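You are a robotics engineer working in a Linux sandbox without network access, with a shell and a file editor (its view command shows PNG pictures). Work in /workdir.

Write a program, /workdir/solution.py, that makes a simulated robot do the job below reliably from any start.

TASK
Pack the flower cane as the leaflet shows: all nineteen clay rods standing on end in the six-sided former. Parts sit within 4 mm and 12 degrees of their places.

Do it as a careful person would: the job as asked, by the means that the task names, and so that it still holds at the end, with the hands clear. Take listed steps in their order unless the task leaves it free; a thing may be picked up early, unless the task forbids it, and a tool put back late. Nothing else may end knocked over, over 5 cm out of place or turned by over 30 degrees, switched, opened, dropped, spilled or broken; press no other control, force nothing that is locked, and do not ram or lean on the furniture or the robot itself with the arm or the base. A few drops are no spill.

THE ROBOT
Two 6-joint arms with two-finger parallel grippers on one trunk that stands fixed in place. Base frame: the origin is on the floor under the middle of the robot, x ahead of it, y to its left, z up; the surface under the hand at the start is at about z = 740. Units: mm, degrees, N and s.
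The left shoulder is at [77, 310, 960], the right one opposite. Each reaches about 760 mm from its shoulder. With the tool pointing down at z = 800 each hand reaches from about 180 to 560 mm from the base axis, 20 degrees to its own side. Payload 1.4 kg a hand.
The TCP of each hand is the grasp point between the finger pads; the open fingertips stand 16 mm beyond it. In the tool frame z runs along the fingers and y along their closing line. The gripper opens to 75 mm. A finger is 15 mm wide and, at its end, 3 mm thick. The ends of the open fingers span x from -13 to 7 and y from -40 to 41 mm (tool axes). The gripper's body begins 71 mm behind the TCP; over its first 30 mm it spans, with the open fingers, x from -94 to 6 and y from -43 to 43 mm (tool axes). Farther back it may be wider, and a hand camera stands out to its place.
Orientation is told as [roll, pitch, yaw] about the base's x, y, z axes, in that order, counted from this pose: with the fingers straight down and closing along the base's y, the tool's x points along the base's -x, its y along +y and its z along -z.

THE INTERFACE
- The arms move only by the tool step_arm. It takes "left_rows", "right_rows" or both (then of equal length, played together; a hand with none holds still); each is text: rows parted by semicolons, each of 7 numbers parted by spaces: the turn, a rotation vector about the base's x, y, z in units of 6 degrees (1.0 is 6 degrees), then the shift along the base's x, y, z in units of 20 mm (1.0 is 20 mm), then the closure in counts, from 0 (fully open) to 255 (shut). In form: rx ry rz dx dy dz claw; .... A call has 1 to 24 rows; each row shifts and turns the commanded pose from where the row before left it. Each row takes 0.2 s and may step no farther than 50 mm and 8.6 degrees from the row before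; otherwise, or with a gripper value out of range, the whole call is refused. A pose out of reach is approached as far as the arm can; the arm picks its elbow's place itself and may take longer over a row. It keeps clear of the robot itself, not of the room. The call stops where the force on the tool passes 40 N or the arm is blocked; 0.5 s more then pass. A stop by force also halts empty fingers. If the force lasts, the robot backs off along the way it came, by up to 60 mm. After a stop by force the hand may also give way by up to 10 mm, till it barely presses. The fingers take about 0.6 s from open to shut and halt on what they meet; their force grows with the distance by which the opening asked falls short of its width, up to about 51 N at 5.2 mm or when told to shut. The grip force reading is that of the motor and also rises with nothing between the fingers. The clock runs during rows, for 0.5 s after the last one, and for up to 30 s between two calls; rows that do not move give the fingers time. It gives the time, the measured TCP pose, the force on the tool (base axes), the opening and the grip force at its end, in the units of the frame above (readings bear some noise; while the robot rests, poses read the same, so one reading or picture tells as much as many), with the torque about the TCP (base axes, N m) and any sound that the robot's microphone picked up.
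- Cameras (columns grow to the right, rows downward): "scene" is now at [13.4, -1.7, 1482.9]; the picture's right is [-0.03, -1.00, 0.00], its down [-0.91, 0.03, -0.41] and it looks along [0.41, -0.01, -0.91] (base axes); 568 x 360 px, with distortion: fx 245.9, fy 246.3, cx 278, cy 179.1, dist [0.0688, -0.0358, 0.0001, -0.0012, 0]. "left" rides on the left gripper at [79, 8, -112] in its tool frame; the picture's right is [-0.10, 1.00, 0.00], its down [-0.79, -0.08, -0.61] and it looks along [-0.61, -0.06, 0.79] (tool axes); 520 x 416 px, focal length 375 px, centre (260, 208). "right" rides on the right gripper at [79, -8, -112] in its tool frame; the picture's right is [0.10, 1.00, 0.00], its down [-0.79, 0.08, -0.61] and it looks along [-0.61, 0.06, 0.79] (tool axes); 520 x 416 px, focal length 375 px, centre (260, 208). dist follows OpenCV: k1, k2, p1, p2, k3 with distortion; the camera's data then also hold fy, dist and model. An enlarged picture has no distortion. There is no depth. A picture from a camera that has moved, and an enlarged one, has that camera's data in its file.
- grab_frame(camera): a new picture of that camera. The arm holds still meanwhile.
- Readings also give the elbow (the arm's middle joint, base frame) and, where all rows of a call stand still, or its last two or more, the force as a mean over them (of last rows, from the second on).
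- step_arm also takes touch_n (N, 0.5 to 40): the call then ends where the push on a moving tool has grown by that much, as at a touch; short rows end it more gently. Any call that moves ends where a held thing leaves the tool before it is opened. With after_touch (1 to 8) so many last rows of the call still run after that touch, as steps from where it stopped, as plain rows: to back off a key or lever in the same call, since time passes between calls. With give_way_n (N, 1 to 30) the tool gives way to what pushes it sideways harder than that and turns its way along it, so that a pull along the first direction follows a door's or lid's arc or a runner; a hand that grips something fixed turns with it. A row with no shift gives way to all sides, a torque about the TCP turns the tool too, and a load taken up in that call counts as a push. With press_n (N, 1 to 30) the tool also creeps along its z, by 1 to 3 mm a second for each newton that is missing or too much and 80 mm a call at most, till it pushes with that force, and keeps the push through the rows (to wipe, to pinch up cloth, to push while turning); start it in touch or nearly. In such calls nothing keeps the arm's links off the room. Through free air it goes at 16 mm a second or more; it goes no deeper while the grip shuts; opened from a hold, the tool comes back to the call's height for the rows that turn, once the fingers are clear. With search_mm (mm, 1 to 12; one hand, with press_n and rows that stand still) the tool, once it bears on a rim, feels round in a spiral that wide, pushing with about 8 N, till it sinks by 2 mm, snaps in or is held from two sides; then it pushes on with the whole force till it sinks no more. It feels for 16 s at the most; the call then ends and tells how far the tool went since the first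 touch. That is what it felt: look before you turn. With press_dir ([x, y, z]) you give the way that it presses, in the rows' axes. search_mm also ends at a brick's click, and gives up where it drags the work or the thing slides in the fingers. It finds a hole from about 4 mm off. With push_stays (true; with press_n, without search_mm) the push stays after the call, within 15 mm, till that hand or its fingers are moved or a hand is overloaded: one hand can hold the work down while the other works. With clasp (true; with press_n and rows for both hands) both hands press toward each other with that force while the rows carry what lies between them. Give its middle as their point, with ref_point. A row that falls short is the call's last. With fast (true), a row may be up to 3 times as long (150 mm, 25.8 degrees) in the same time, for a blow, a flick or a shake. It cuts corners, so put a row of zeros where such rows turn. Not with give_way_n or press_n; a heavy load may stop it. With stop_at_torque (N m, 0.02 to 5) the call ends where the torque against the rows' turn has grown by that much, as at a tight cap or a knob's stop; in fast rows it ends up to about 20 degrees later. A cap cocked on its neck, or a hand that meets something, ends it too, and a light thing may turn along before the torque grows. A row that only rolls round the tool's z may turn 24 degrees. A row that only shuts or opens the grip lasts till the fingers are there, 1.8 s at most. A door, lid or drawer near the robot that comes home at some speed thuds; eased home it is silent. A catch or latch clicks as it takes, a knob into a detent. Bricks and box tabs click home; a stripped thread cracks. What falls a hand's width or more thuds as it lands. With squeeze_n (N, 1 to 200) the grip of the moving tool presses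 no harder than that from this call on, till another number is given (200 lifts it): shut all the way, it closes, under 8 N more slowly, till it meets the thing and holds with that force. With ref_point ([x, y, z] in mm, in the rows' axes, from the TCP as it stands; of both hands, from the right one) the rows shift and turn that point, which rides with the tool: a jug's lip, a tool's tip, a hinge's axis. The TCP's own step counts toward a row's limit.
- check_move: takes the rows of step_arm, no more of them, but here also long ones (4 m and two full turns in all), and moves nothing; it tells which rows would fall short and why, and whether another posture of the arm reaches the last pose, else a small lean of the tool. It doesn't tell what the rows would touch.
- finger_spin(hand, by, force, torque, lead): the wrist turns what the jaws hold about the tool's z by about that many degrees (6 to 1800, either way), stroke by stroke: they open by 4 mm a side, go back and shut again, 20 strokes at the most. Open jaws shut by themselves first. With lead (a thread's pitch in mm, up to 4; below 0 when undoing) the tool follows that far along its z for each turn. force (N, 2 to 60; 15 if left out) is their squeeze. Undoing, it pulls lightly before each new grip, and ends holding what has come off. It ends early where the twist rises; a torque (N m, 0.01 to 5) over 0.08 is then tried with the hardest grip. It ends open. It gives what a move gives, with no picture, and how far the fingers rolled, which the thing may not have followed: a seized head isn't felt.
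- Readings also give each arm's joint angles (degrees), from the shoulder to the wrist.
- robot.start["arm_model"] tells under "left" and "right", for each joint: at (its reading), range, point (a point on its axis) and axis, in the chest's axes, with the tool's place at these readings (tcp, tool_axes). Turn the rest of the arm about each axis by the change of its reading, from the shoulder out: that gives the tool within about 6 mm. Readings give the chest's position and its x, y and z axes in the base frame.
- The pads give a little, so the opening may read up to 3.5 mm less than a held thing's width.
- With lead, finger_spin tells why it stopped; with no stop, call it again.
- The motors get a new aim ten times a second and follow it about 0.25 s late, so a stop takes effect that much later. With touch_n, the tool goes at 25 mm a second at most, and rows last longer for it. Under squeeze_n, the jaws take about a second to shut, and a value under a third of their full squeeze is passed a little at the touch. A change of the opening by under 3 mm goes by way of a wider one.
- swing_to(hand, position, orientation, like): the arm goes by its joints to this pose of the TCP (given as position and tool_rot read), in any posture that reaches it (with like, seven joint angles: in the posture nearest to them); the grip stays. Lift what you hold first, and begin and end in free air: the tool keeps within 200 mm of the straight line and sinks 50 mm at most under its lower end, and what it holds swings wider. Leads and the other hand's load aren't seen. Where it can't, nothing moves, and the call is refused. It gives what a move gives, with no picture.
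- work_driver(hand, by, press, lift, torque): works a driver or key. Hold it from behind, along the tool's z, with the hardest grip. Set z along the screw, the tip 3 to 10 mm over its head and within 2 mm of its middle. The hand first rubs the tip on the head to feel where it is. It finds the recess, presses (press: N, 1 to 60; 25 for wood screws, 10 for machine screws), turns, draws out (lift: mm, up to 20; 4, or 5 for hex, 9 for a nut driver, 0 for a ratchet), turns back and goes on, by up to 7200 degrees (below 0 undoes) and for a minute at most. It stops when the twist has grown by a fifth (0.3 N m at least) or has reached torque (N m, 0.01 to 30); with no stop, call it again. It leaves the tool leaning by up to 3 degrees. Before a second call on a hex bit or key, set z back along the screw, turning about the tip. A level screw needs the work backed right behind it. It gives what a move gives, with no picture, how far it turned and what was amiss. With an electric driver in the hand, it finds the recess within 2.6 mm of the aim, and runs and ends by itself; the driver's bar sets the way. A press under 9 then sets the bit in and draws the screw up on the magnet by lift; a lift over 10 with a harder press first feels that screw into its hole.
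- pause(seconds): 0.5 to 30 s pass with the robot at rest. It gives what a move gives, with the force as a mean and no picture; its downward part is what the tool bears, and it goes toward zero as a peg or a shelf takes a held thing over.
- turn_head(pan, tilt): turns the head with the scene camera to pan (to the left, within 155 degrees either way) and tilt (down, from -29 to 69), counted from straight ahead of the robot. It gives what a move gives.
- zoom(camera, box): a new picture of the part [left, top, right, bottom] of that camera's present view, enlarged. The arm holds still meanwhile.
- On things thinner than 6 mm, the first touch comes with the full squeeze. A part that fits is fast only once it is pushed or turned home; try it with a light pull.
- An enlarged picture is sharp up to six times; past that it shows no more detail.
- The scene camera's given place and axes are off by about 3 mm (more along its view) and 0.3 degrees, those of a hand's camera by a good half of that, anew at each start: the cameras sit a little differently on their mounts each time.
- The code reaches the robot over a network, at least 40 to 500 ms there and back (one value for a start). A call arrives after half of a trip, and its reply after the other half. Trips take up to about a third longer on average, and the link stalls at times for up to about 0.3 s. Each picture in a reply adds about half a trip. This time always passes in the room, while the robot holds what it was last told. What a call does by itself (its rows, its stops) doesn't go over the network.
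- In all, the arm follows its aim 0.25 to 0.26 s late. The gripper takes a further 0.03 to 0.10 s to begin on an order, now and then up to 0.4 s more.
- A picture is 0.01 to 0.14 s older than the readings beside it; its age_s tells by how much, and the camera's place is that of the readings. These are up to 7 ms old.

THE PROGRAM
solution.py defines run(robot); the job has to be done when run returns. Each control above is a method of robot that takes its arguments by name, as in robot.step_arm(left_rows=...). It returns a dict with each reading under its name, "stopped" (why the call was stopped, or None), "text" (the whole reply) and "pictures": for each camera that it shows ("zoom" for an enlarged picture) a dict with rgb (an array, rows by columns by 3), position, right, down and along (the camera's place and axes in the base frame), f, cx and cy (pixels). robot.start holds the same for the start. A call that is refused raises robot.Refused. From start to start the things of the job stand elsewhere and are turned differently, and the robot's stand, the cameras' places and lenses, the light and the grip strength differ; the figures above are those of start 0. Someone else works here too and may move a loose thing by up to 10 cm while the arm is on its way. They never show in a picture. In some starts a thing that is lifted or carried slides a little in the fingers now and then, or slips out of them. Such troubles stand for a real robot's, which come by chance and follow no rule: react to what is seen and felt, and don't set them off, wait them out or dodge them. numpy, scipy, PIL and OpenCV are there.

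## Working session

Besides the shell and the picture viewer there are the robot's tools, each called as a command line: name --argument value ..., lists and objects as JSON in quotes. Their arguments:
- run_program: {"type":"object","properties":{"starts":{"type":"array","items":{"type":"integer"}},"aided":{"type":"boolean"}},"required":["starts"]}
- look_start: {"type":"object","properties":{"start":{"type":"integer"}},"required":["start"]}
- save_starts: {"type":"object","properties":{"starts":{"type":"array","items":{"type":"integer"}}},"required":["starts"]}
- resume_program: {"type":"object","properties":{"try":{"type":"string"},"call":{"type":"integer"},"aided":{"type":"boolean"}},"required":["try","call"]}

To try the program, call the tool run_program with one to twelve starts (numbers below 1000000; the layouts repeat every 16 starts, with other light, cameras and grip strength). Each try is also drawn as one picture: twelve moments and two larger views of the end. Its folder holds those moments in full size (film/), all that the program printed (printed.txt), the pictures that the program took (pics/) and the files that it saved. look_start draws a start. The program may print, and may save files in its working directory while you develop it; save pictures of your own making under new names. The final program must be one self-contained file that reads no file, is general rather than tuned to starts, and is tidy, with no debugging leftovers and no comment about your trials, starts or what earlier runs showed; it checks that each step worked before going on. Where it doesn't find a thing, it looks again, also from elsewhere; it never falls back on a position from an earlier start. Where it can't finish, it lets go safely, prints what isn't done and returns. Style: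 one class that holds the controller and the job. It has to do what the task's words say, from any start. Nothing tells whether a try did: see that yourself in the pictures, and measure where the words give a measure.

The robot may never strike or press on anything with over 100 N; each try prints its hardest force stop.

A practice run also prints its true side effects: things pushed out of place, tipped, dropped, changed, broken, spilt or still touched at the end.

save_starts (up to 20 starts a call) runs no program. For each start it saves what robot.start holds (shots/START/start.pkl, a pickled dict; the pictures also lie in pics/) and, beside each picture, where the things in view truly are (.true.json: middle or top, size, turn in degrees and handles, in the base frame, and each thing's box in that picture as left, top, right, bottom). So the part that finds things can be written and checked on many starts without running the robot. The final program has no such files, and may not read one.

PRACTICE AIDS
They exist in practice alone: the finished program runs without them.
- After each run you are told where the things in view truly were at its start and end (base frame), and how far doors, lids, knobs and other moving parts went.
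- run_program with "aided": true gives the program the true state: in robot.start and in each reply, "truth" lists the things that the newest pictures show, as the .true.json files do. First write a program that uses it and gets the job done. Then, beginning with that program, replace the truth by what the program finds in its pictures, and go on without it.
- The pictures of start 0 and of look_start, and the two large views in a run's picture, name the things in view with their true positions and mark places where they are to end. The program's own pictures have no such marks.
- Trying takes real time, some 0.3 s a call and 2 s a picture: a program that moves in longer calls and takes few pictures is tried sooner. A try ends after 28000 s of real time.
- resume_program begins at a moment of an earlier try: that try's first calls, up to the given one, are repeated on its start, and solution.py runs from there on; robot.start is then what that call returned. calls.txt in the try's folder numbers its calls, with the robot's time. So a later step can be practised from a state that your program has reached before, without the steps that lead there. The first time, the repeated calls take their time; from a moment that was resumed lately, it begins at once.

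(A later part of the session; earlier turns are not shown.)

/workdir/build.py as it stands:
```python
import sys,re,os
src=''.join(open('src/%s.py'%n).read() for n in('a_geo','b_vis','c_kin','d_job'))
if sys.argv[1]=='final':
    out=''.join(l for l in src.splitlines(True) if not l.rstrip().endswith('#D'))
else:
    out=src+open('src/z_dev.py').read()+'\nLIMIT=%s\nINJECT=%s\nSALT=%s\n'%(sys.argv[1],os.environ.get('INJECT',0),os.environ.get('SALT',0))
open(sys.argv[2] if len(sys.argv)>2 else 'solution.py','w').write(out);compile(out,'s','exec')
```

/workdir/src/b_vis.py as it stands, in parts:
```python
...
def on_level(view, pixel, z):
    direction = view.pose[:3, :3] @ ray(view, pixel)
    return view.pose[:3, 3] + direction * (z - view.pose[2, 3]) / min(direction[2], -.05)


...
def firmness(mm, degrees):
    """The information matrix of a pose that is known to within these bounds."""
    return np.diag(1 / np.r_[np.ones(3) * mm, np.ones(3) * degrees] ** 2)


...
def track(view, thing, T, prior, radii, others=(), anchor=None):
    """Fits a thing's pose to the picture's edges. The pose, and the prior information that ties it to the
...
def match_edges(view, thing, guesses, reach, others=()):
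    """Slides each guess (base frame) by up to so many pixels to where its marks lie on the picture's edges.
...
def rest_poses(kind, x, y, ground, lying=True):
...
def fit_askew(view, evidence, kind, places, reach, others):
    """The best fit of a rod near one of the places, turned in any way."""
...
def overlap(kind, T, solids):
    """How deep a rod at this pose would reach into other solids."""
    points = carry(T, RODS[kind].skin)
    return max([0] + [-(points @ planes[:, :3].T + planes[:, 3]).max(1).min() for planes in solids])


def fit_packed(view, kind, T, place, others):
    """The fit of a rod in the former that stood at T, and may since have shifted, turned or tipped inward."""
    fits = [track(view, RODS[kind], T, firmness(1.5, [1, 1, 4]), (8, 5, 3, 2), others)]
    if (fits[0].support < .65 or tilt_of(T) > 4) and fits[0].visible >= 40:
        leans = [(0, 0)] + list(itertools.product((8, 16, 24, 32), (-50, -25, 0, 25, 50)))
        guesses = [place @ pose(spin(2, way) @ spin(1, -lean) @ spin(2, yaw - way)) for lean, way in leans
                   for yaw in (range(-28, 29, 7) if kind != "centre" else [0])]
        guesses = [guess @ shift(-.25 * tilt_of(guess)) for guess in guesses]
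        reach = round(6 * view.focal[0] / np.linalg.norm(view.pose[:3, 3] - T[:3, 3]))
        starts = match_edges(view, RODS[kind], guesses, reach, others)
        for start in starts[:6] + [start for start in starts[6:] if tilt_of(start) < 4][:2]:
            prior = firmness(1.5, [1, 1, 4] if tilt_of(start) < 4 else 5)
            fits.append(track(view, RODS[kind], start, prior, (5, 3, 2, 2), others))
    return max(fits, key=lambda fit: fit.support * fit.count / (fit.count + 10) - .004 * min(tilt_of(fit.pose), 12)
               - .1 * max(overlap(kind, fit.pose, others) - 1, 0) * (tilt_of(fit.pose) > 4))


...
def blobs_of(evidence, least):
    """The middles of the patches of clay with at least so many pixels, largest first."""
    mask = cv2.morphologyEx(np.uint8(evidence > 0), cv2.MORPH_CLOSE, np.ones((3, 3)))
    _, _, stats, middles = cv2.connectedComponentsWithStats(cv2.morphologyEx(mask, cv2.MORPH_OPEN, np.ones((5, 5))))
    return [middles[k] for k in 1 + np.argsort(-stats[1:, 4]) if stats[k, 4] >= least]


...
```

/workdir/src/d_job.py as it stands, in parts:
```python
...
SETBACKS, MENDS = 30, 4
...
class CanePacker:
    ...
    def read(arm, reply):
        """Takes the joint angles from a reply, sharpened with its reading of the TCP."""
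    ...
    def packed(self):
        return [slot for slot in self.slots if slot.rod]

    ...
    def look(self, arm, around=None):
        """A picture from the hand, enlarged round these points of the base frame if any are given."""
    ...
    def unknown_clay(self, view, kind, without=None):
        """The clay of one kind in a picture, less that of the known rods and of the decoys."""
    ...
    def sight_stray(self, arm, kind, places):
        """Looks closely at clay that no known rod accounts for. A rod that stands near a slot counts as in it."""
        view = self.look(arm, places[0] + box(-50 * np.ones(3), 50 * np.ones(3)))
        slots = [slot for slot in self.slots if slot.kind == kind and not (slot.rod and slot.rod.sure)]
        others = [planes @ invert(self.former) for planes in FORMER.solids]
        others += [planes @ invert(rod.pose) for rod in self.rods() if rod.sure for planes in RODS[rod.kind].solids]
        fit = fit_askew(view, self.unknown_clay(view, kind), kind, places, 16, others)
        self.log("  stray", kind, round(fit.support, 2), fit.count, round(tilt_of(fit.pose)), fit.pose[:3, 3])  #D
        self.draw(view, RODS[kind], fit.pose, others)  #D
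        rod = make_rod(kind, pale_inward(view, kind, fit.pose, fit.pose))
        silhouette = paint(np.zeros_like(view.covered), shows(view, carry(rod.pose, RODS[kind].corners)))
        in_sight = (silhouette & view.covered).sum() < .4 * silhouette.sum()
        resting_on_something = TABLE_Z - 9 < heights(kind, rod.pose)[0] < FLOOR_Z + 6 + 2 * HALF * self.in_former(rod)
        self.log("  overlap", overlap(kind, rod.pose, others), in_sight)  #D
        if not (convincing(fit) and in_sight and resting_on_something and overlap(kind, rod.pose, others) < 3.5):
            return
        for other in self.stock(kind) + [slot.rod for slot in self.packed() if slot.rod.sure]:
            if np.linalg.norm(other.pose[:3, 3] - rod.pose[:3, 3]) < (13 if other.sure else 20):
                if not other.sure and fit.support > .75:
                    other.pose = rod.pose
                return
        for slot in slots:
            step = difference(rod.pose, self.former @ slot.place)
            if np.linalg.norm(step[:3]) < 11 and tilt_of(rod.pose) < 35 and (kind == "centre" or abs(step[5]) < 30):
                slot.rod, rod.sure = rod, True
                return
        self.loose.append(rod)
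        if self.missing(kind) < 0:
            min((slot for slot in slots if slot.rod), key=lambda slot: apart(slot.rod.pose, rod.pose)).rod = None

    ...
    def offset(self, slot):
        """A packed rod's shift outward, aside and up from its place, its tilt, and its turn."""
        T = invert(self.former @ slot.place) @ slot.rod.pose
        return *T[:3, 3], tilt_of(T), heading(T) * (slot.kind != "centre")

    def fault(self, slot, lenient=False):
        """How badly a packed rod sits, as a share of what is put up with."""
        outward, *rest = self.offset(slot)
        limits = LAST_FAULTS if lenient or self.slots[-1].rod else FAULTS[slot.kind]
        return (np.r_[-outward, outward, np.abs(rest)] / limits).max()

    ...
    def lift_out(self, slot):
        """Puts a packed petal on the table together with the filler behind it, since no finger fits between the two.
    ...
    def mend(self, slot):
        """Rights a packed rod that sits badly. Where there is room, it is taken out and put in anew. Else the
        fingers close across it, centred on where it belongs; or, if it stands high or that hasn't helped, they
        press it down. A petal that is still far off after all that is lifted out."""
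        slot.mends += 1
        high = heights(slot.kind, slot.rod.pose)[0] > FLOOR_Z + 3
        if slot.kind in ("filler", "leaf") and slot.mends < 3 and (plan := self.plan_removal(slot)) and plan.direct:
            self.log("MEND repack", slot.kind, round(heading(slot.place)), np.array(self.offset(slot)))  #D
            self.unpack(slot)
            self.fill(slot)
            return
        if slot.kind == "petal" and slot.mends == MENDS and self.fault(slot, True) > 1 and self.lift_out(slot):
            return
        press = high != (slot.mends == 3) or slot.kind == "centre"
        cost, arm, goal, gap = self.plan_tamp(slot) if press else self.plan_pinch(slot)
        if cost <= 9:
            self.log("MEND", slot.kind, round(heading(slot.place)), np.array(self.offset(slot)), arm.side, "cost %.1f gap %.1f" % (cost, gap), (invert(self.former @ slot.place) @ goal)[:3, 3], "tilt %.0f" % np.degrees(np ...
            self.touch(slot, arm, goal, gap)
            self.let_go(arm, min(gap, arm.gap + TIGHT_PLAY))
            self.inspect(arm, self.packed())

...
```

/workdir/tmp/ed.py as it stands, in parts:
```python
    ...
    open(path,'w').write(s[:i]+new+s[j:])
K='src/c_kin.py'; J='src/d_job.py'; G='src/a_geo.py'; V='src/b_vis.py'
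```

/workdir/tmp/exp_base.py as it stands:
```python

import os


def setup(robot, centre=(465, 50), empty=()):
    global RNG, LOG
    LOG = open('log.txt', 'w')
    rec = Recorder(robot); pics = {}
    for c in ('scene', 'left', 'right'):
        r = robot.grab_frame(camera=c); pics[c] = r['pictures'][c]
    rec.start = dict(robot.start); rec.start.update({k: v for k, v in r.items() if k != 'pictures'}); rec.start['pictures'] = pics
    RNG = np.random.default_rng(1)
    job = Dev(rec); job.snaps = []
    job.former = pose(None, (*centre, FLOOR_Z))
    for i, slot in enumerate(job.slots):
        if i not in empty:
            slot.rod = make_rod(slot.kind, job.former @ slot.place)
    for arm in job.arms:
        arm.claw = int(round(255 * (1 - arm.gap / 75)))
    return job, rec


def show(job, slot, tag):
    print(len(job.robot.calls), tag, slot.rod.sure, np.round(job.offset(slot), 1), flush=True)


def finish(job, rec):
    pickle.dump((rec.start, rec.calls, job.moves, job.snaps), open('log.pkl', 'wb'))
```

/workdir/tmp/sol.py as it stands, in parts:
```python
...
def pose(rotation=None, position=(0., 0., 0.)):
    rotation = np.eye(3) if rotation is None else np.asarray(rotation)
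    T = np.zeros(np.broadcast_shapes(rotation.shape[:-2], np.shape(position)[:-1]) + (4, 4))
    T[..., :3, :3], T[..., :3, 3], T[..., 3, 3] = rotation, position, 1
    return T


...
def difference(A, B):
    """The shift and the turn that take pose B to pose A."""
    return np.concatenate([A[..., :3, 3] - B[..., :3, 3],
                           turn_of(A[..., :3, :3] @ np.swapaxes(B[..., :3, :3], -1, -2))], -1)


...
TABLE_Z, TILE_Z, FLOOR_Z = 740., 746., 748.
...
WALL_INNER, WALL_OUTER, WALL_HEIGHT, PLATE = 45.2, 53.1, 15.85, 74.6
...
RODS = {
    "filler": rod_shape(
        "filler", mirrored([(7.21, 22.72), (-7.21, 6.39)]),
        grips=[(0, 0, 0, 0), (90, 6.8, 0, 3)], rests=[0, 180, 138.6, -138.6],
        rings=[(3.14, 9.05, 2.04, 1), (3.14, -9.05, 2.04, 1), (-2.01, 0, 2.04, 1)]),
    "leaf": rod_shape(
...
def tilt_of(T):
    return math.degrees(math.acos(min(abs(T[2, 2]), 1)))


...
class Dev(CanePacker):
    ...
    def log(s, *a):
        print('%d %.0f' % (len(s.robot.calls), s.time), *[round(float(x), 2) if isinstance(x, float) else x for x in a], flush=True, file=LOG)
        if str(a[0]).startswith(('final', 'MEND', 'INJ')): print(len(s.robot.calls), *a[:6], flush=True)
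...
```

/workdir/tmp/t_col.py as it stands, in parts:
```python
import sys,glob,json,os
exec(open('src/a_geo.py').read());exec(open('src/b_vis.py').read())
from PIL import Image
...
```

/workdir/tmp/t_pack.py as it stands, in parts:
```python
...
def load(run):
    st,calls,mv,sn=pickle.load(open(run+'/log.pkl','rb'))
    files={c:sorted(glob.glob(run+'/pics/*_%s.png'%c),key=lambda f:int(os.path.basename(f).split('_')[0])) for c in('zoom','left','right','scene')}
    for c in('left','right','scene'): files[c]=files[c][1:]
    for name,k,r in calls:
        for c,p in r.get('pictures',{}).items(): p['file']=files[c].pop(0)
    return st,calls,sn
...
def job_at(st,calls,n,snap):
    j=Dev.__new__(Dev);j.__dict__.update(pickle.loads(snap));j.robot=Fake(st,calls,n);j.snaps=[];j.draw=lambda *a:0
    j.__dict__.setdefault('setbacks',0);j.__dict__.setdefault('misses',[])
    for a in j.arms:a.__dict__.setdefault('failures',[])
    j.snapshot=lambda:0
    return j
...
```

```bash
cd /workdir && cp -r src src_038 && python - <<'E'
import re
p='src/b_vis.py';s=open(p).read()
s=s.replace('''def fit_packed(view, kind, T, place, others):''','''def fit_standing(view, kind, place, others):
    """The fits of a rod that stands in the former wherever it has room near this place, turned in any way."""
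    spots = place[:2] + list(itertools.product(range(-20, 21, 5), repeat=2))
    guesses = [T for spot in spots for T in rest_poses(kind, *spot, FLOOR_Z, False) if overlap(kind, T, others) < 3]
    reach = round(4 * view.focal[0] / np.linalg.norm(view.pose[:3, 3] - place))
    starts = match_edges(view, RODS[kind], guesses, reach, others)[:8] if guesses else []
    return [track(view, RODS[kind], T, firmness(1.5, [1, 1, 5]), (5, 3, 2, 2), others) for T in starts]


def fit_packed(view, kind, T, place, others):''')
open(p,'w').write(s)
p='src/d_job.py';s=open(p).read()
s=s.replace('''        fit = fit_askew(view, self.unknown_clay(view, kind), kind, places, 16, others)
        self.log("  stray"''','''        fits = [fit_askew(view, self.unknown_clay(view, kind), kind, places, 16, others)]
        if np.linalg.norm(places[-1][:2] - self.former[:2, 3]) < WALL_INNER:
            fits += [fit for fit in fit_standing(view, kind, places[-1], others) if fit.support > .55]
        fit = max(fits, key=lambda f: f.support * f.count / (f.count + 20) - (overlap(kind, f.pose, others) >= 3.5))
        self.log("  stray"''')
s=s.replace('''            step = difference(rod.pose, self.former @ slot.place)
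            if np.linalg.norm(step[:3]) < 11 and tilt_of(rod.pose) < 35 and (kind == "centre" or abs(step[5]) < 30):
''','''            step = difference(rod.pose, self.former @ slot.place)
            fits_in = kind in ("petal", "centre") or abs(step[5]) < 30
            if np.linalg.norm(step[:3]) < 11 and tilt_of(rod.pose) < 35 and fits_in:
''')
open(p,'w').write(s)
E
cat > tmp/t_stray3.py <<'E'
import sys,re
exec(open('tmp/t_pack.py').read().split("if __name__=='__main__':\n  for run")[0])
for run in sys.argv[1:]:
    st,calls,sn=load('runs/'+run);sn=dict(sn);k=0
    for l in open('runs/'+run+'/log.txt'):
        if ' stray ' in l and k<14:
            k+=1;w=l.split();n=int(w[0])-1
            j=job_at(st,calls,n-1,sn[n]) ;arm=j.arms[calls[n][1]['camera']=='right']
            if calls[n-1][0]!='grab_frame': continue
            view=j.look(arm)
            bl=blobs_of(j.unknown_clay(view,w[3]),150)
            if not bl: continue
            places=[on_level(view, bl[0], z) for z in (TILE_Z + 12, FLOOR_Z + 40)]
            L=[];j.log=lambda *a:L.append(a);t0=time.time();before=len(j.loose),len(j.packed())
            j.sight_stray(arm,w[3],places)
            print(run,n,' '.join(w[3:]),'->',*[np.round(x,2) for x in L[0][2:]],round(L[1][1],1),before,(len(j.loose),len(j.packed())),[np.round(j.offset(s),1) for s in j.packed() if j.fault(s,True)>1],round(time.time()-t0),flush=True)
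E
python tmp/t_stray3.py 038_start318; grep -l " stray " runs/*/log.txt
```

```text
038_start318 134 petal 0.59 38 21 [457.39 33.35 755.84] -> 0.77 66 1 [450.23  44.13 766.44] 0 (2, 16) (2, 17) [array([-4.5, -2.3,  1.4,  0.8, 63.1])] 4
038_start318 144 petal 0.55 35 54 [464.56 52.05 766.5 ] -> 0.56 41 1 [449.32  42.13 766.53] 0 (2, 16) (2, 17) [array([-2.7, -1. ,  1.5,  0.8, 68.3])] 4
038_start318 149 petal 0.51 33 54 [463.45 50.09 768.24] -> 0.51 33 54 [463.45  50.09 768.24] 8.0 (2, 16) (2, 16) [] 4
038_start318 155 petal 0.33 35 38 [446.1 55.58 788.81] -> 0.79 67 1 [449.77  44.79 766.95] 0 (2, 16) (2, 17) [array([-4.4, -3.1,  1.9,  0.9, 62.7])] 4
038_start318 158 petal 0.53 40 36 [458.8 37.67 766.18] -> 0.62 54 1 [449.18  44.06 766.92] 0 (2, 16) (2, 17) [array([-3.5, -2.8,  1.9,  0.8, 67.1])] 4
038_start318 298 petal 0.57 34 36 [456.7 38.32 770. ] -> 0.56 50 1 [449.53  43.63 767.53] 0 (2, 16) (2, 17) [array([-3.6, -2.2,  2.5,  1.2, 65.5])] 4
038_start318 301 petal 0.42 37 36 [462.04 48.3 763.11] -> 0.42 37 36 [462.04  48.3  763.11] 3.8 (2, 16) (2, 16) [] 4
038_start318 309 petal 0.37 31 57 [463.9 30.83 785.63] -> 0.81 55 1 [450.59  43.57 764.55] 0 (2, 16) (2, 17) [array([-4.5, -1.6, -0.5,  0.5, 63.1])] 4
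038_start318 314 petal 0.43 49 54 [456.22 28.08 785.54] -> 0.81 56 1 [452.    39.51 766.9 ] 1.8 (2, 16) (2, 17) [array([-3.7,  2.6,  1.9,  0.7, 61.7])] 4
038_start318 320 petal 0.32 24 36 [463.55 50.57 757.48] -> 0.61 54 1 [450.66  43.03 766.  ] 0 (2, 16) (2, 17) [array([-4.3, -1.1,  1. ,  0.6, 66.7])] 4
038_start318 323 petal 0.41 43 37 [441.11 37.76 794.22] -> 0.41 43 37 [441.11  37.76 794.22] 0 (2, 16) (2, 16) [] 4
038_start318 450 petal 0.38 33 37 [463.3 48.97 763.17] -> 0.38 33 37 [463.3   48.97 763.17] 5.1 (2, 16) (2, 16) [] 4
038_start318 454 petal 0.68 40 14 [450.75 29.94 755.78] -> 0.68 62 1 [451.97  45.62 767.22] 0 (2, 16) (2, 17) [array([-6.7, -2.7,  2.2,  1. , 66.4])] 5
038_start318 460 petal 0.4 38 57 [454.58 37.72 779.52] -> 0.8 57 0 [451.97  42.5  765.93] 0.7 (2, 16) (2, 17) [array([-5.2, -0. ,  0.9,  0.3, 63.5])] 5
runs/023_start200/log.txt
runs/024_start208/log.txt
runs/024_start209/log.txt
runs/026_start209/log.txt
runs/027_start225/log.txt
runs/027_start235/log.txt
runs/038_start318/log.txt
```

```bash
cd /workdir && python - <<'E'
p='src/d_job.py';s=open(p).read()
s=s.replace('''        press it down. A petal that is still far off after all that is lifted out."""''','''        press it down. A petal that is turned too far for that, or is still far off after it, is lifted out."""''')
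s=s.replace('''        if slot.kind == "petal" and slot.mends == MENDS and self.fault(slot, True) > 1 and self.lift_out(slot):
            return
''','''        past_mending = abs(self.offset(slot)[4]) > 35 or (slot.mends == MENDS and self.fault(slot, True) > 1)
        if slot.kind == "petal" and past_mending and self.lift_out(slot):
            return
''')
open(p,'w').write(s)
E
python tmp/t_stray3.py 023_start200 024_start208 024_start209 026_start209 027_start225 027_start235 2>&1 | tail -40; cat runs/038_start318/calls.txt | sed -n 1,3p; cat runs/038_start318/printed.txt | head -30; grep -n "DROP" solution.py tmp/*.py | head
```

```text
Traceback (most recent call last):
  File "/workdir/tmp/t_stray3.py", line 11, in <module>
    bl=blobs_of(j.unknown_clay(view,w[3]),150)
                ~~~~~~~~~~~~~~^^^^^^^^^^^
  File "<string>", line 1450, in unknown_clay
  File "<string>", line 1354, in decoys
IndexError: too many indices for array: array is 1-dimensional, but 2 were indexed
1 0.8 s swing_to
2 1.5 s swing_to
3 5.1 s step_arm
53 MEND lift out -150 [ -4.63  -3.11   0.     0.   -28.52] left cost 0.8
114 INJECT drop -8 -6 44 20
Setback: injected slip.
Setback: the petal rod doesn't go in.
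Setback: the petal rod doesn't go in.
Setback: the petal rod doesn't go in.
Setback: the petal rod isn't where it was.
Setback: the petal rod doesn't go in.
818 MEND petal -90 [  0.26   1.88  -0.     0.   -10.3 ] left cost 1.0 gap 43.6
Setback: the petal rod isn't where it was.
Setback: a petal rod isn't found.
Not done: 1 x petal not packed; 1 x centre not packed.
1019 final [1.4  3.59 0.   0.   5.51] mends 1 setbacks 18
1019 petal True [ 1.4 -0.8  0.   0.   0.2]
1019 petal True [ 0.6 -1.9  0.   0.   0.8]
1019 petal True [ 0.6 -0.   0.   0.   0.6]
1019 petal True [0.9 1.1 0.  0.  0.3]
1019 petal True [0.8 0.2 0.  0.  4.5]
tmp/exp4.py:6:    drops = [DROP]
```

```bash
cd /workdir && for r in 024_start208 024_start209 026_start209 027_start225 027_start235; do python tmp/t_stray3.py $r 2>&1 | tail -6 | cut -c1-220; done; for r in 036 037 038; do echo $r; ls runs/${r}_start318 | grep -v dbg | tr '\n' ' '; grep -n -i "resum\|repeat" runs/${r}_start318/*.txt | head -3; done; sed -n '608,616p;780,800p' runs/038_start318/calls.txt; wc -l runs/038_start318/calls.txt
```

```text
  File "/workdir/tmp/t_stray3.py", line 11, in <module>
    bl=blobs_of(j.unknown_clay(view,w[3]),150)
                ~~~~~~~~~~~~~~^^^^^^^^^^^
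  File "<string>", line 1450, in unknown_clay
  File "<string>", line 1354, in decoys
IndexError: too many indices for array: array is 1-dimensional, but 2 were indexed
  File "/workdir/tmp/t_stray3.py", line 11, in <module>
    bl=blobs_of(j.unknown_clay(view,w[3]),150)
                ~~~~~~~~~~~~~~^^^^^^^^^^^
  File "<string>", line 1450, in unknown_clay
  File "<string>", line 1354, in decoys
IndexError: too many indices for array: array is 1-dimensional, but 2 were indexed
  File "/workdir/tmp/t_stray3.py", line 11, in <module>
    bl=blobs_of(j.unknown_clay(view,w[3]),150)
                ~~~~~~~~~~~~~~^^^^^^^^^^^
  File "<string>", line 1450, in unknown_clay
  File "<string>", line 1354, in decoys
IndexError: too many indices for array: array is 1-dimensional, but 2 were indexed
  File "/workdir/tmp/t_stray3.py", line 11, in <module>
    bl=blobs_of(j.unknown_clay(view,w[3]),150)
                ~~~~~~~~~~~~~~^^^^^^^^^^^
  File "<string>", line 1450, in unknown_clay
  File "<string>", line 1354, in decoys
IndexError: too many indices for array: array is 1-dimensional, but 2 were indexed
  File "/workdir/tmp/t_stray3.py", line 11, in <module>
    bl=blobs_of(j.unknown_clay(view,w[3]),150)
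                ~~~~~~~~~~~~~~^^^^^^^^^^^
  File "<string>", line 1450, in unknown_clay
  File "<string>", line 1354, in decoys
IndexError: too many indices for array: array is 1-dimensional, but 2 were indexed
036
calls.txt film film.png log.pkl log.txt pics printed.txt solution.py 037
calls.txt film film.png log.pkl log.txt pics printed.txt solution.py 038
calls.txt film film.png log.pkl log.txt pics printed.txt solution.py 608 1293.4 s grab_frame
609 1296.3 s step_arm
610 1299.4 s step_arm
611 1299.5 s grab_frame
612 1300.3 s step_arm
613 1301.7 s step_arm
614 1301.7 s grab_frame
615 1301.8 s grab_frame
616 1301.9 s grab_frame
780 1628.4 s step_arm
781 1629.2 s step_arm
782 1631.5 s step_arm
783 1634.7 s step_arm
784 1634.8 s zoom
785 1635.6 s swing_to
786 1640.6 s step_arm
787 1640.7 s grab_frame
788 1644.2 s step_arm
789 1644.3 s grab_frame
790 1644.4 s zoom
791 1647.6 s step_arm
792 1647.6 s grab_frame
793 1647.7 s zoom
794 1650.9 s step_arm
795 1651.0 s grab_frame
796 1651.1 s zoom
797 1654.4 s step_arm
798 1654.4 s grab_frame
799 1657.1 s step_arm
800 1657.1 s grab_frame
1635 runs/038_start318/calls.txt
```

```bash
cd /workdir && sed -i 's/            if calls\[n-1\]\[0\]!=/            j.clutter=[c for c in j.clutter if np.ndim(c)==2]\n            if calls[n-1][0]!=/' tmp/t_stray3.py && for r in 024_start208 024_start209 026_start209 027_start225 027_start235; do python tmp/t_stray3.py $r 2>&1 | tail -6 | cut -c1-220; done; tail -32 runs/038_start318/solution.py | head -12; grep -n "^DROP\|^SETBACKS" runs/038_start318/solution.py
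```

```text
024_start208 1210 petal 0.66 42 36 [511.83 -97.54 764.14] -> 0.66 42 36 [511.83 -97.54 764.14] 6.9 (1, 17) (1, 17) [] 4
024_start208 1228 petal 0.62 39 36 [ 516.79 -106.94 763.24] -> 0.61 43 1 [ 501.77 -108.88  767.43] 0 (1, 17) (1, 18) [array([  0.7,   0.5,   2.4,   1.4, 119.5])] 4
024_start208 1245 petal 0.62 39 36 [ 517.54 -107.04 761.98] -> 0.61 43 1 [ 502.   -108.87  767.15] 0 (1, 17) (1, 18) [array([  0.5,   0.6,   2.2,   1.1, 119.3])] 4
024_start208 1313 petal 0.63 42 37 [512.68 -96.23 762.94] -> 0.63 42 37 [512.68 -96.23 762.94] 7.9 (1, 17) (1, 17) [] 4
024_start208 1331 petal 0.62 39 36 [ 517.07 -107.15 762.81] -> 0.59 42 1 [ 501.76 -108.94  767.36] 0 (1, 17) (1, 18) [array([  0.7,   0.6,   2.4,   1.4, 119.2])] 4
024_start208 1337 petal 0.37 33 74 [507.47 -83.97 788.04] -> 0.37 33 74 [507.47 -83.97 788.04] 3.9 (1, 17) (1, 17) [] 4
024_start209 603 leaf 0.83 45 89 [483.98 -40.38 759.63] -> 0.83 45 89 [483.98 -40.38 759.63] 0 (12, 6) (13, 6) [] 6
024_start209 620 leaf 0.78 83 90 [484.51 -40.25 758.58] -> 0.78 83 90 [484.51 -40.25 758.58] 0 (12, 6) (13, 6) [] 6
024_start209 637 leaf 0.69 44 89 [483.7 -40.02 759.1 ] -> 0.69 44 89 [483.7  -40.02 759.1 ] 0 (12, 6) (13, 6) [] 7
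024_start209 654 leaf 0.56 64 87 [486.25 -39.76 756.01] -> 0.56 64 87 [486.25 -39.76 756.01] 0.1 (12, 6) (13, 6) [] 7
024_start209 671 leaf 0.79 38 79 [488.5 -37.23 754.37] -> 0.79 38 79 [488.5  -37.23 754.37] 6.3 (12, 6) (12, 6) [] 7
024_start209 687 leaf 0.77 46 84 [483.36 -39.26 759.27] -> 0.77 46 84 [483.36 -39.26 759.27] 0 (12, 6) (13, 6) [] 5
026_start209 36 filler 0.3 37 65 [434.78 -72. 773.81] -> 0.8 69 1 [432.49 -68.8  764.59] 0 (12, 0) (12, 1) [] 6
026_start209 40 filler 0.34 42 66 [461.76 -86.84 774.72] -> 0.77 66 0 [464.8  -87.33 764.18] 0 (13, 0) (13, 1) [] 6
026_start209 46 filler 0.35 28 90 [425.83 -40.09 785.16] -> 0.8 68 1 [431.45 -30.66 765.83] 1.0 (13, 0) (13, 1) [] 4
026_start209 51 filler 0.6 49 73 [402.73 -81.36 795.32] -> 0.6 49 73 [402.73 -81.36 795.32] 0 (13, 2) (13, 2) [array([-1.7, -4.9, -4.4,  3.4,  5.7])] 3
026_start209 57 filler 0.42 49 15 [444.49 -45.43 749.3 ] -> 0.79 67 0 [431.84 -31.23 765.2 ] 0.2 (14, 2) (14, 3) [array([-1.7, -4.9, -4.4,  3.4,  5.7])] 5
026_start209 60 filler 0.57 47 77 [404.57 -80.51 793.46] -> 0.57 47 77 [404.57 -80.51 793.46] 0 (14, 2) (14, 2) [array([-1.7, -4.9, -4.4,  3.4,  5.7])] 3
027_start225 36 filler 1.0 32 54 [ 481.69 -182.58 760.13] -> 1.0 32 54 [ 481.69 -182.58  760.13] 0 (17, 0) (18, 0) [] 2
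027_start225 44 filler 0.81 44 86 [ 351.04 -191.77 753.88] -> 0.81 44 86 [ 351.04 -191.77  753.88] 0 (18, 0) (19, 0) [] 2
027_start235 579 petal 0.35 36 34 [ 443.55 -133.66 791.53] -> 0.0 0 72 [ 738.19 -216.3   745.16] 0 (2, 16) (2, 16) [] 2
027_start235 598 petal 0.37 38 35 [ 444.5 -134.46 790.48] -> 0.0 0 72 [ 737.45 -218.17  745.19] 0 (2, 16) (2, 16) [] 2
027_start235 601 petal 0.4 45 1 [ 443.94 -164.35 804.63] -> 0.4 45 1 [ 443.94 -164.35  804.63] 0 (2, 16) (2, 16) [] 4
027_start235 631 petal 0.36 39 34 [ 443.46 -133.59 792.28] -> 0.0 0 72 [ 738.87 -217.47  745.18] 0 (1, 17) (1, 17) [] 2
027_start235 664 petal 0.38 40 34 [ 443.46 -133.64 793.15] -> 0.0 0 72 [ 739.6  -216.68  745.16] 0 (1, 17) (1, 17) [] 2
027_start235 683 petal 0.82 91 1 [409.67 111.51 763.01] -> 0.82 91 1 [409.67 111.51 763.01] 0 (1, 17) (2, 17) [] 3
def finish(job, rec):
    pickle.dump((rec.start, rec.calls, job.moves, job.snaps), open('log.pkl', 'wb'))


def run(robot):
    job, rec = setup(robot, empty=(14, 18))
    plain = job.insert
    drops = [DROP]
    def insert(arm, slot):
        if slot.kind != 'petal' or not drops: return plain(arm, slot)
        x, y, z, tilt = drops.pop()
        T = job.former @ slot.place @ shift(x, y, z) @ pose(spin(0, tilt))
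996:SETBACKS, MENDS = 30, 4
2284:DROP = (-8, -6, 44, 20)
2285:SETBACKS = 18
```

```bash
cd /workdir && python build.py 19 tmp/dev.py && cat tmp/dev.py tmp/exp_base.py tmp/exp4.py > solution.py && printf '\nDROP = (-8, -6, 44, 20)\nSETBACKS = 11\n' >> solution.py && python -c "compile(open('solution.py').read(),'s','exec')"
```

```text
(no output)
```

resume_program --try "032_start318" --call 613

```text
start 318: the program ran to its end; ended at 2243 s after 408 calls; force stops 0; side effects: none; picture: runs/039_start318/film.png
truly, at the start (base frame, mm): petal rod middle [470.0, 224.0, 763.0], turned -102.0 degrees; petal rod middle [474.0, 281.0, 763.0], turned -105.0 degrees; petal rod middle [478.0, 338.0, 763.0], turned -104.0 degrees; petal rod middle [545.0, 220.0, 763.0], turned -84.0 degrees; petal rod middle [549.0, 276.0, 763.0], turned -101.0 degrees; petal rod middle [553.0, 333.0, 763.0], turned -97.0 degrees; leaf rod middle [482.0, 397.0, 763.0], turned -105.0 degrees; leaf rod middle [557.0, 392.0, 763.0], turned -96.0 degrees; leaf rod middle [486.0, 456.0, 763.0], turned -106.0 degrees; leaf rod middle [436.0, -248.0, 763.0], turned -78.0 degrees; leaf rod middle [511.0, -246.0, 763.0], turned -89.0 degrees; leaf rod middle [325.0, -302.0, 757.0], turned 72.0 degrees; filler rod middle [430.0, -75.0, 763.0], turned -100.0 degrees; filler rod middle [432.0, -132.0, 763.0], turned -83.0 degrees; filler rod middle [434.0, -189.0, 763.0], turned -95.0 degrees; filler rod middle [509.0, -73.0, 763.0], turned -91.0 degrees
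truly, at the end (base frame, mm): petal rod middle [447.0, 40.0, 765.0], turned -149.0 degrees; petal rod middle [483.0, 59.0, 765.0], turned 30.0 degrees; petal rod middle [483.0, 39.0, 765.0], turned -31.0 degrees; petal rod middle [466.0, 29.0, 765.0], turned -91.0 degrees; petal rod middle [467.0, 71.0, 765.0], turned 90.0 degrees; petal rod middle [447.0, 60.0, 765.0], turned 150.0 degrees; leaf rod middle [503.0, 50.0, 765.0], turned 0.0 degrees; leaf rod middle [485.0, 18.0, 765.0], turned -61.0 degrees; leaf rod middle [447.0, 17.0, 765.0], turned -120.0 degrees; leaf rod middle [428.0, 50.0, 765.0], turned -179.0 degrees; leaf rod middle [449.0, 83.0, 765.0], turned 120.0 degrees; leaf rod middle [485.0, 82.0, 765.0], turned 64.0 degrees; filler rod middle [499.0, 68.0, 765.0], turned 30.0 degrees; filler rod middle [468.0, 12.0, 765.0], turned -90.0 degrees; filler rod middle [433.0, 29.0, 765.0], turned -150.0 degrees; filler rod middle [433.0, 70.0, 765.0], turned 150.0 degrees
53 MEND lift out -150 [ -4.63  -3.12   0.     0.   -28.54] left cost 0.8
Setback: the filler rod has slipped out.
Setback: the left arm stopped: stopped in row 13 (left hand): the held thing left the tool; the commanded pose is now the measured one.
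250 INJECT drop -8 -6 44 20
Setback: injected slip.
271 MEND petal -150 [-4.28 -1.52  0.22  0.63 15.54] left cost 2.5 gap 53.3
All nineteen rods stand in their places.
405 final [1.22 2.81 0.   0.   4.18] mends 1 setbacks 6
405 petal True [ 0.2 -1.4  0.   0.   0.4]
405 petal True [ 0.7 -1.7  0.   0.   0. ]
405 petal True [ 0.1 -0.2  0.   0.   0.1]
405 petal True [ 0.2 -0.3  0.   0.   1.2]
405 petal True [ 0.7  1.6  0.   0.  -0.7]
405 petal True [ 1.2  0.2  0.   0.  -0.4]
405 centre True [-0.2  0.7  0.   0.  -0. ]
```

View /workdir/runs/039_start318/film.png

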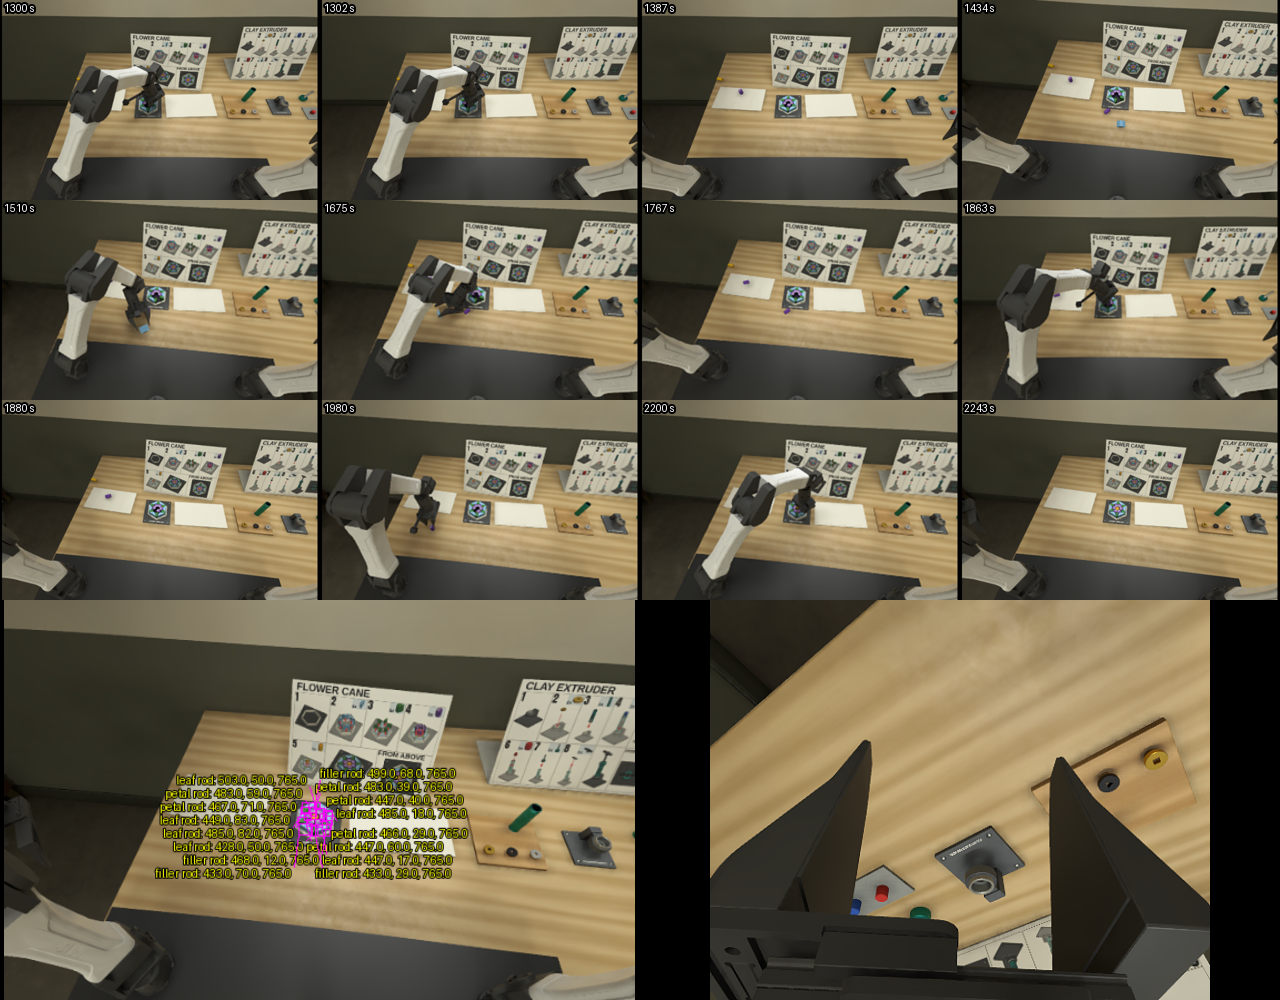

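```bash
cd /workdir && grep -n "TROUBLE\|stray\|STOP\|MEND\|overlap\|survey" runs/039_start318/log.txt | cut -c1-260
```

```text
3:14 1317 survey [465.  50.] 0.0 2 48 [('centre', array([659.51, 481.74, 749.66]))]
43:50 1386 survey [465.  50.] 0.0 2 48 [('centre', array([659.56, 481.11, 749.66]))]
46:53 1395 MEND lift out -150 [ -4.63  -3.12   0.     0.   -28.54] left cost 0.8
58:65 1423 TROUBLE the filler rod has slipped out
60:76 1433 survey [465.  50.] 0.0 4 38 [('filler', array([305.02,   6.58, 753.21])), ('petal', array([371.09,  86.76, 749.93])), ('centre', array([659.19, 481.2 , 749.66]))]
185:201 1758 STOP stopped in row 13 (left hand): the held thing left the tool; the commanded pose is now the measured one [-0.38 -0.61 -0.5   0.08  0.59  0.35] [0.8, -0.8, -0.2] 24.1]
191:202 1759 TROUBLE the left arm stopped: stopped in row 13 (left hand): the held thing left the tool; the commanded pose is now the measured one
193:213 1768 survey [465.  50.] 0.0 3 46 [('petal', array([370.55,  86.87, 749.93])), ('petal', array([536.25, 350.58, 755.66])), ('centre', array([659.62, 481.12, 749.66]))]
230:254 1869 TROUBLE injected slip
232:265 1878 survey [465.  50.] 0.0 2 48 [('petal', array([535.62, 350.5 , 755.66])), ('centre', array([659.85, 481.77, 749.66]))]
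238:271 1893   stray petal 0.67 52 1 [450.45  43.35 765.22]
239:271 1893   overlap 0 True
240:271 1893 MEND petal -150 [-4.28 -1.52  0.22  0.63 15.54] left cost 2.5 gap 53.3 [ 8.85 -4.62 12.  ] tilt -0
```

```bash
cd /workdir && python build.py final && python tmp/lint.py solution.py; wc -l solution.py; grep -n "#D\|self.log\|self.draw\|open(\|pickle" solution.py; cp solution.py tmp/solution_final_040.py; cp -r src src_040
```

```text
unread fields []
unknown self attrs set()
2126 lines; >120: 0 max 120
[]
2126 solution.py
```

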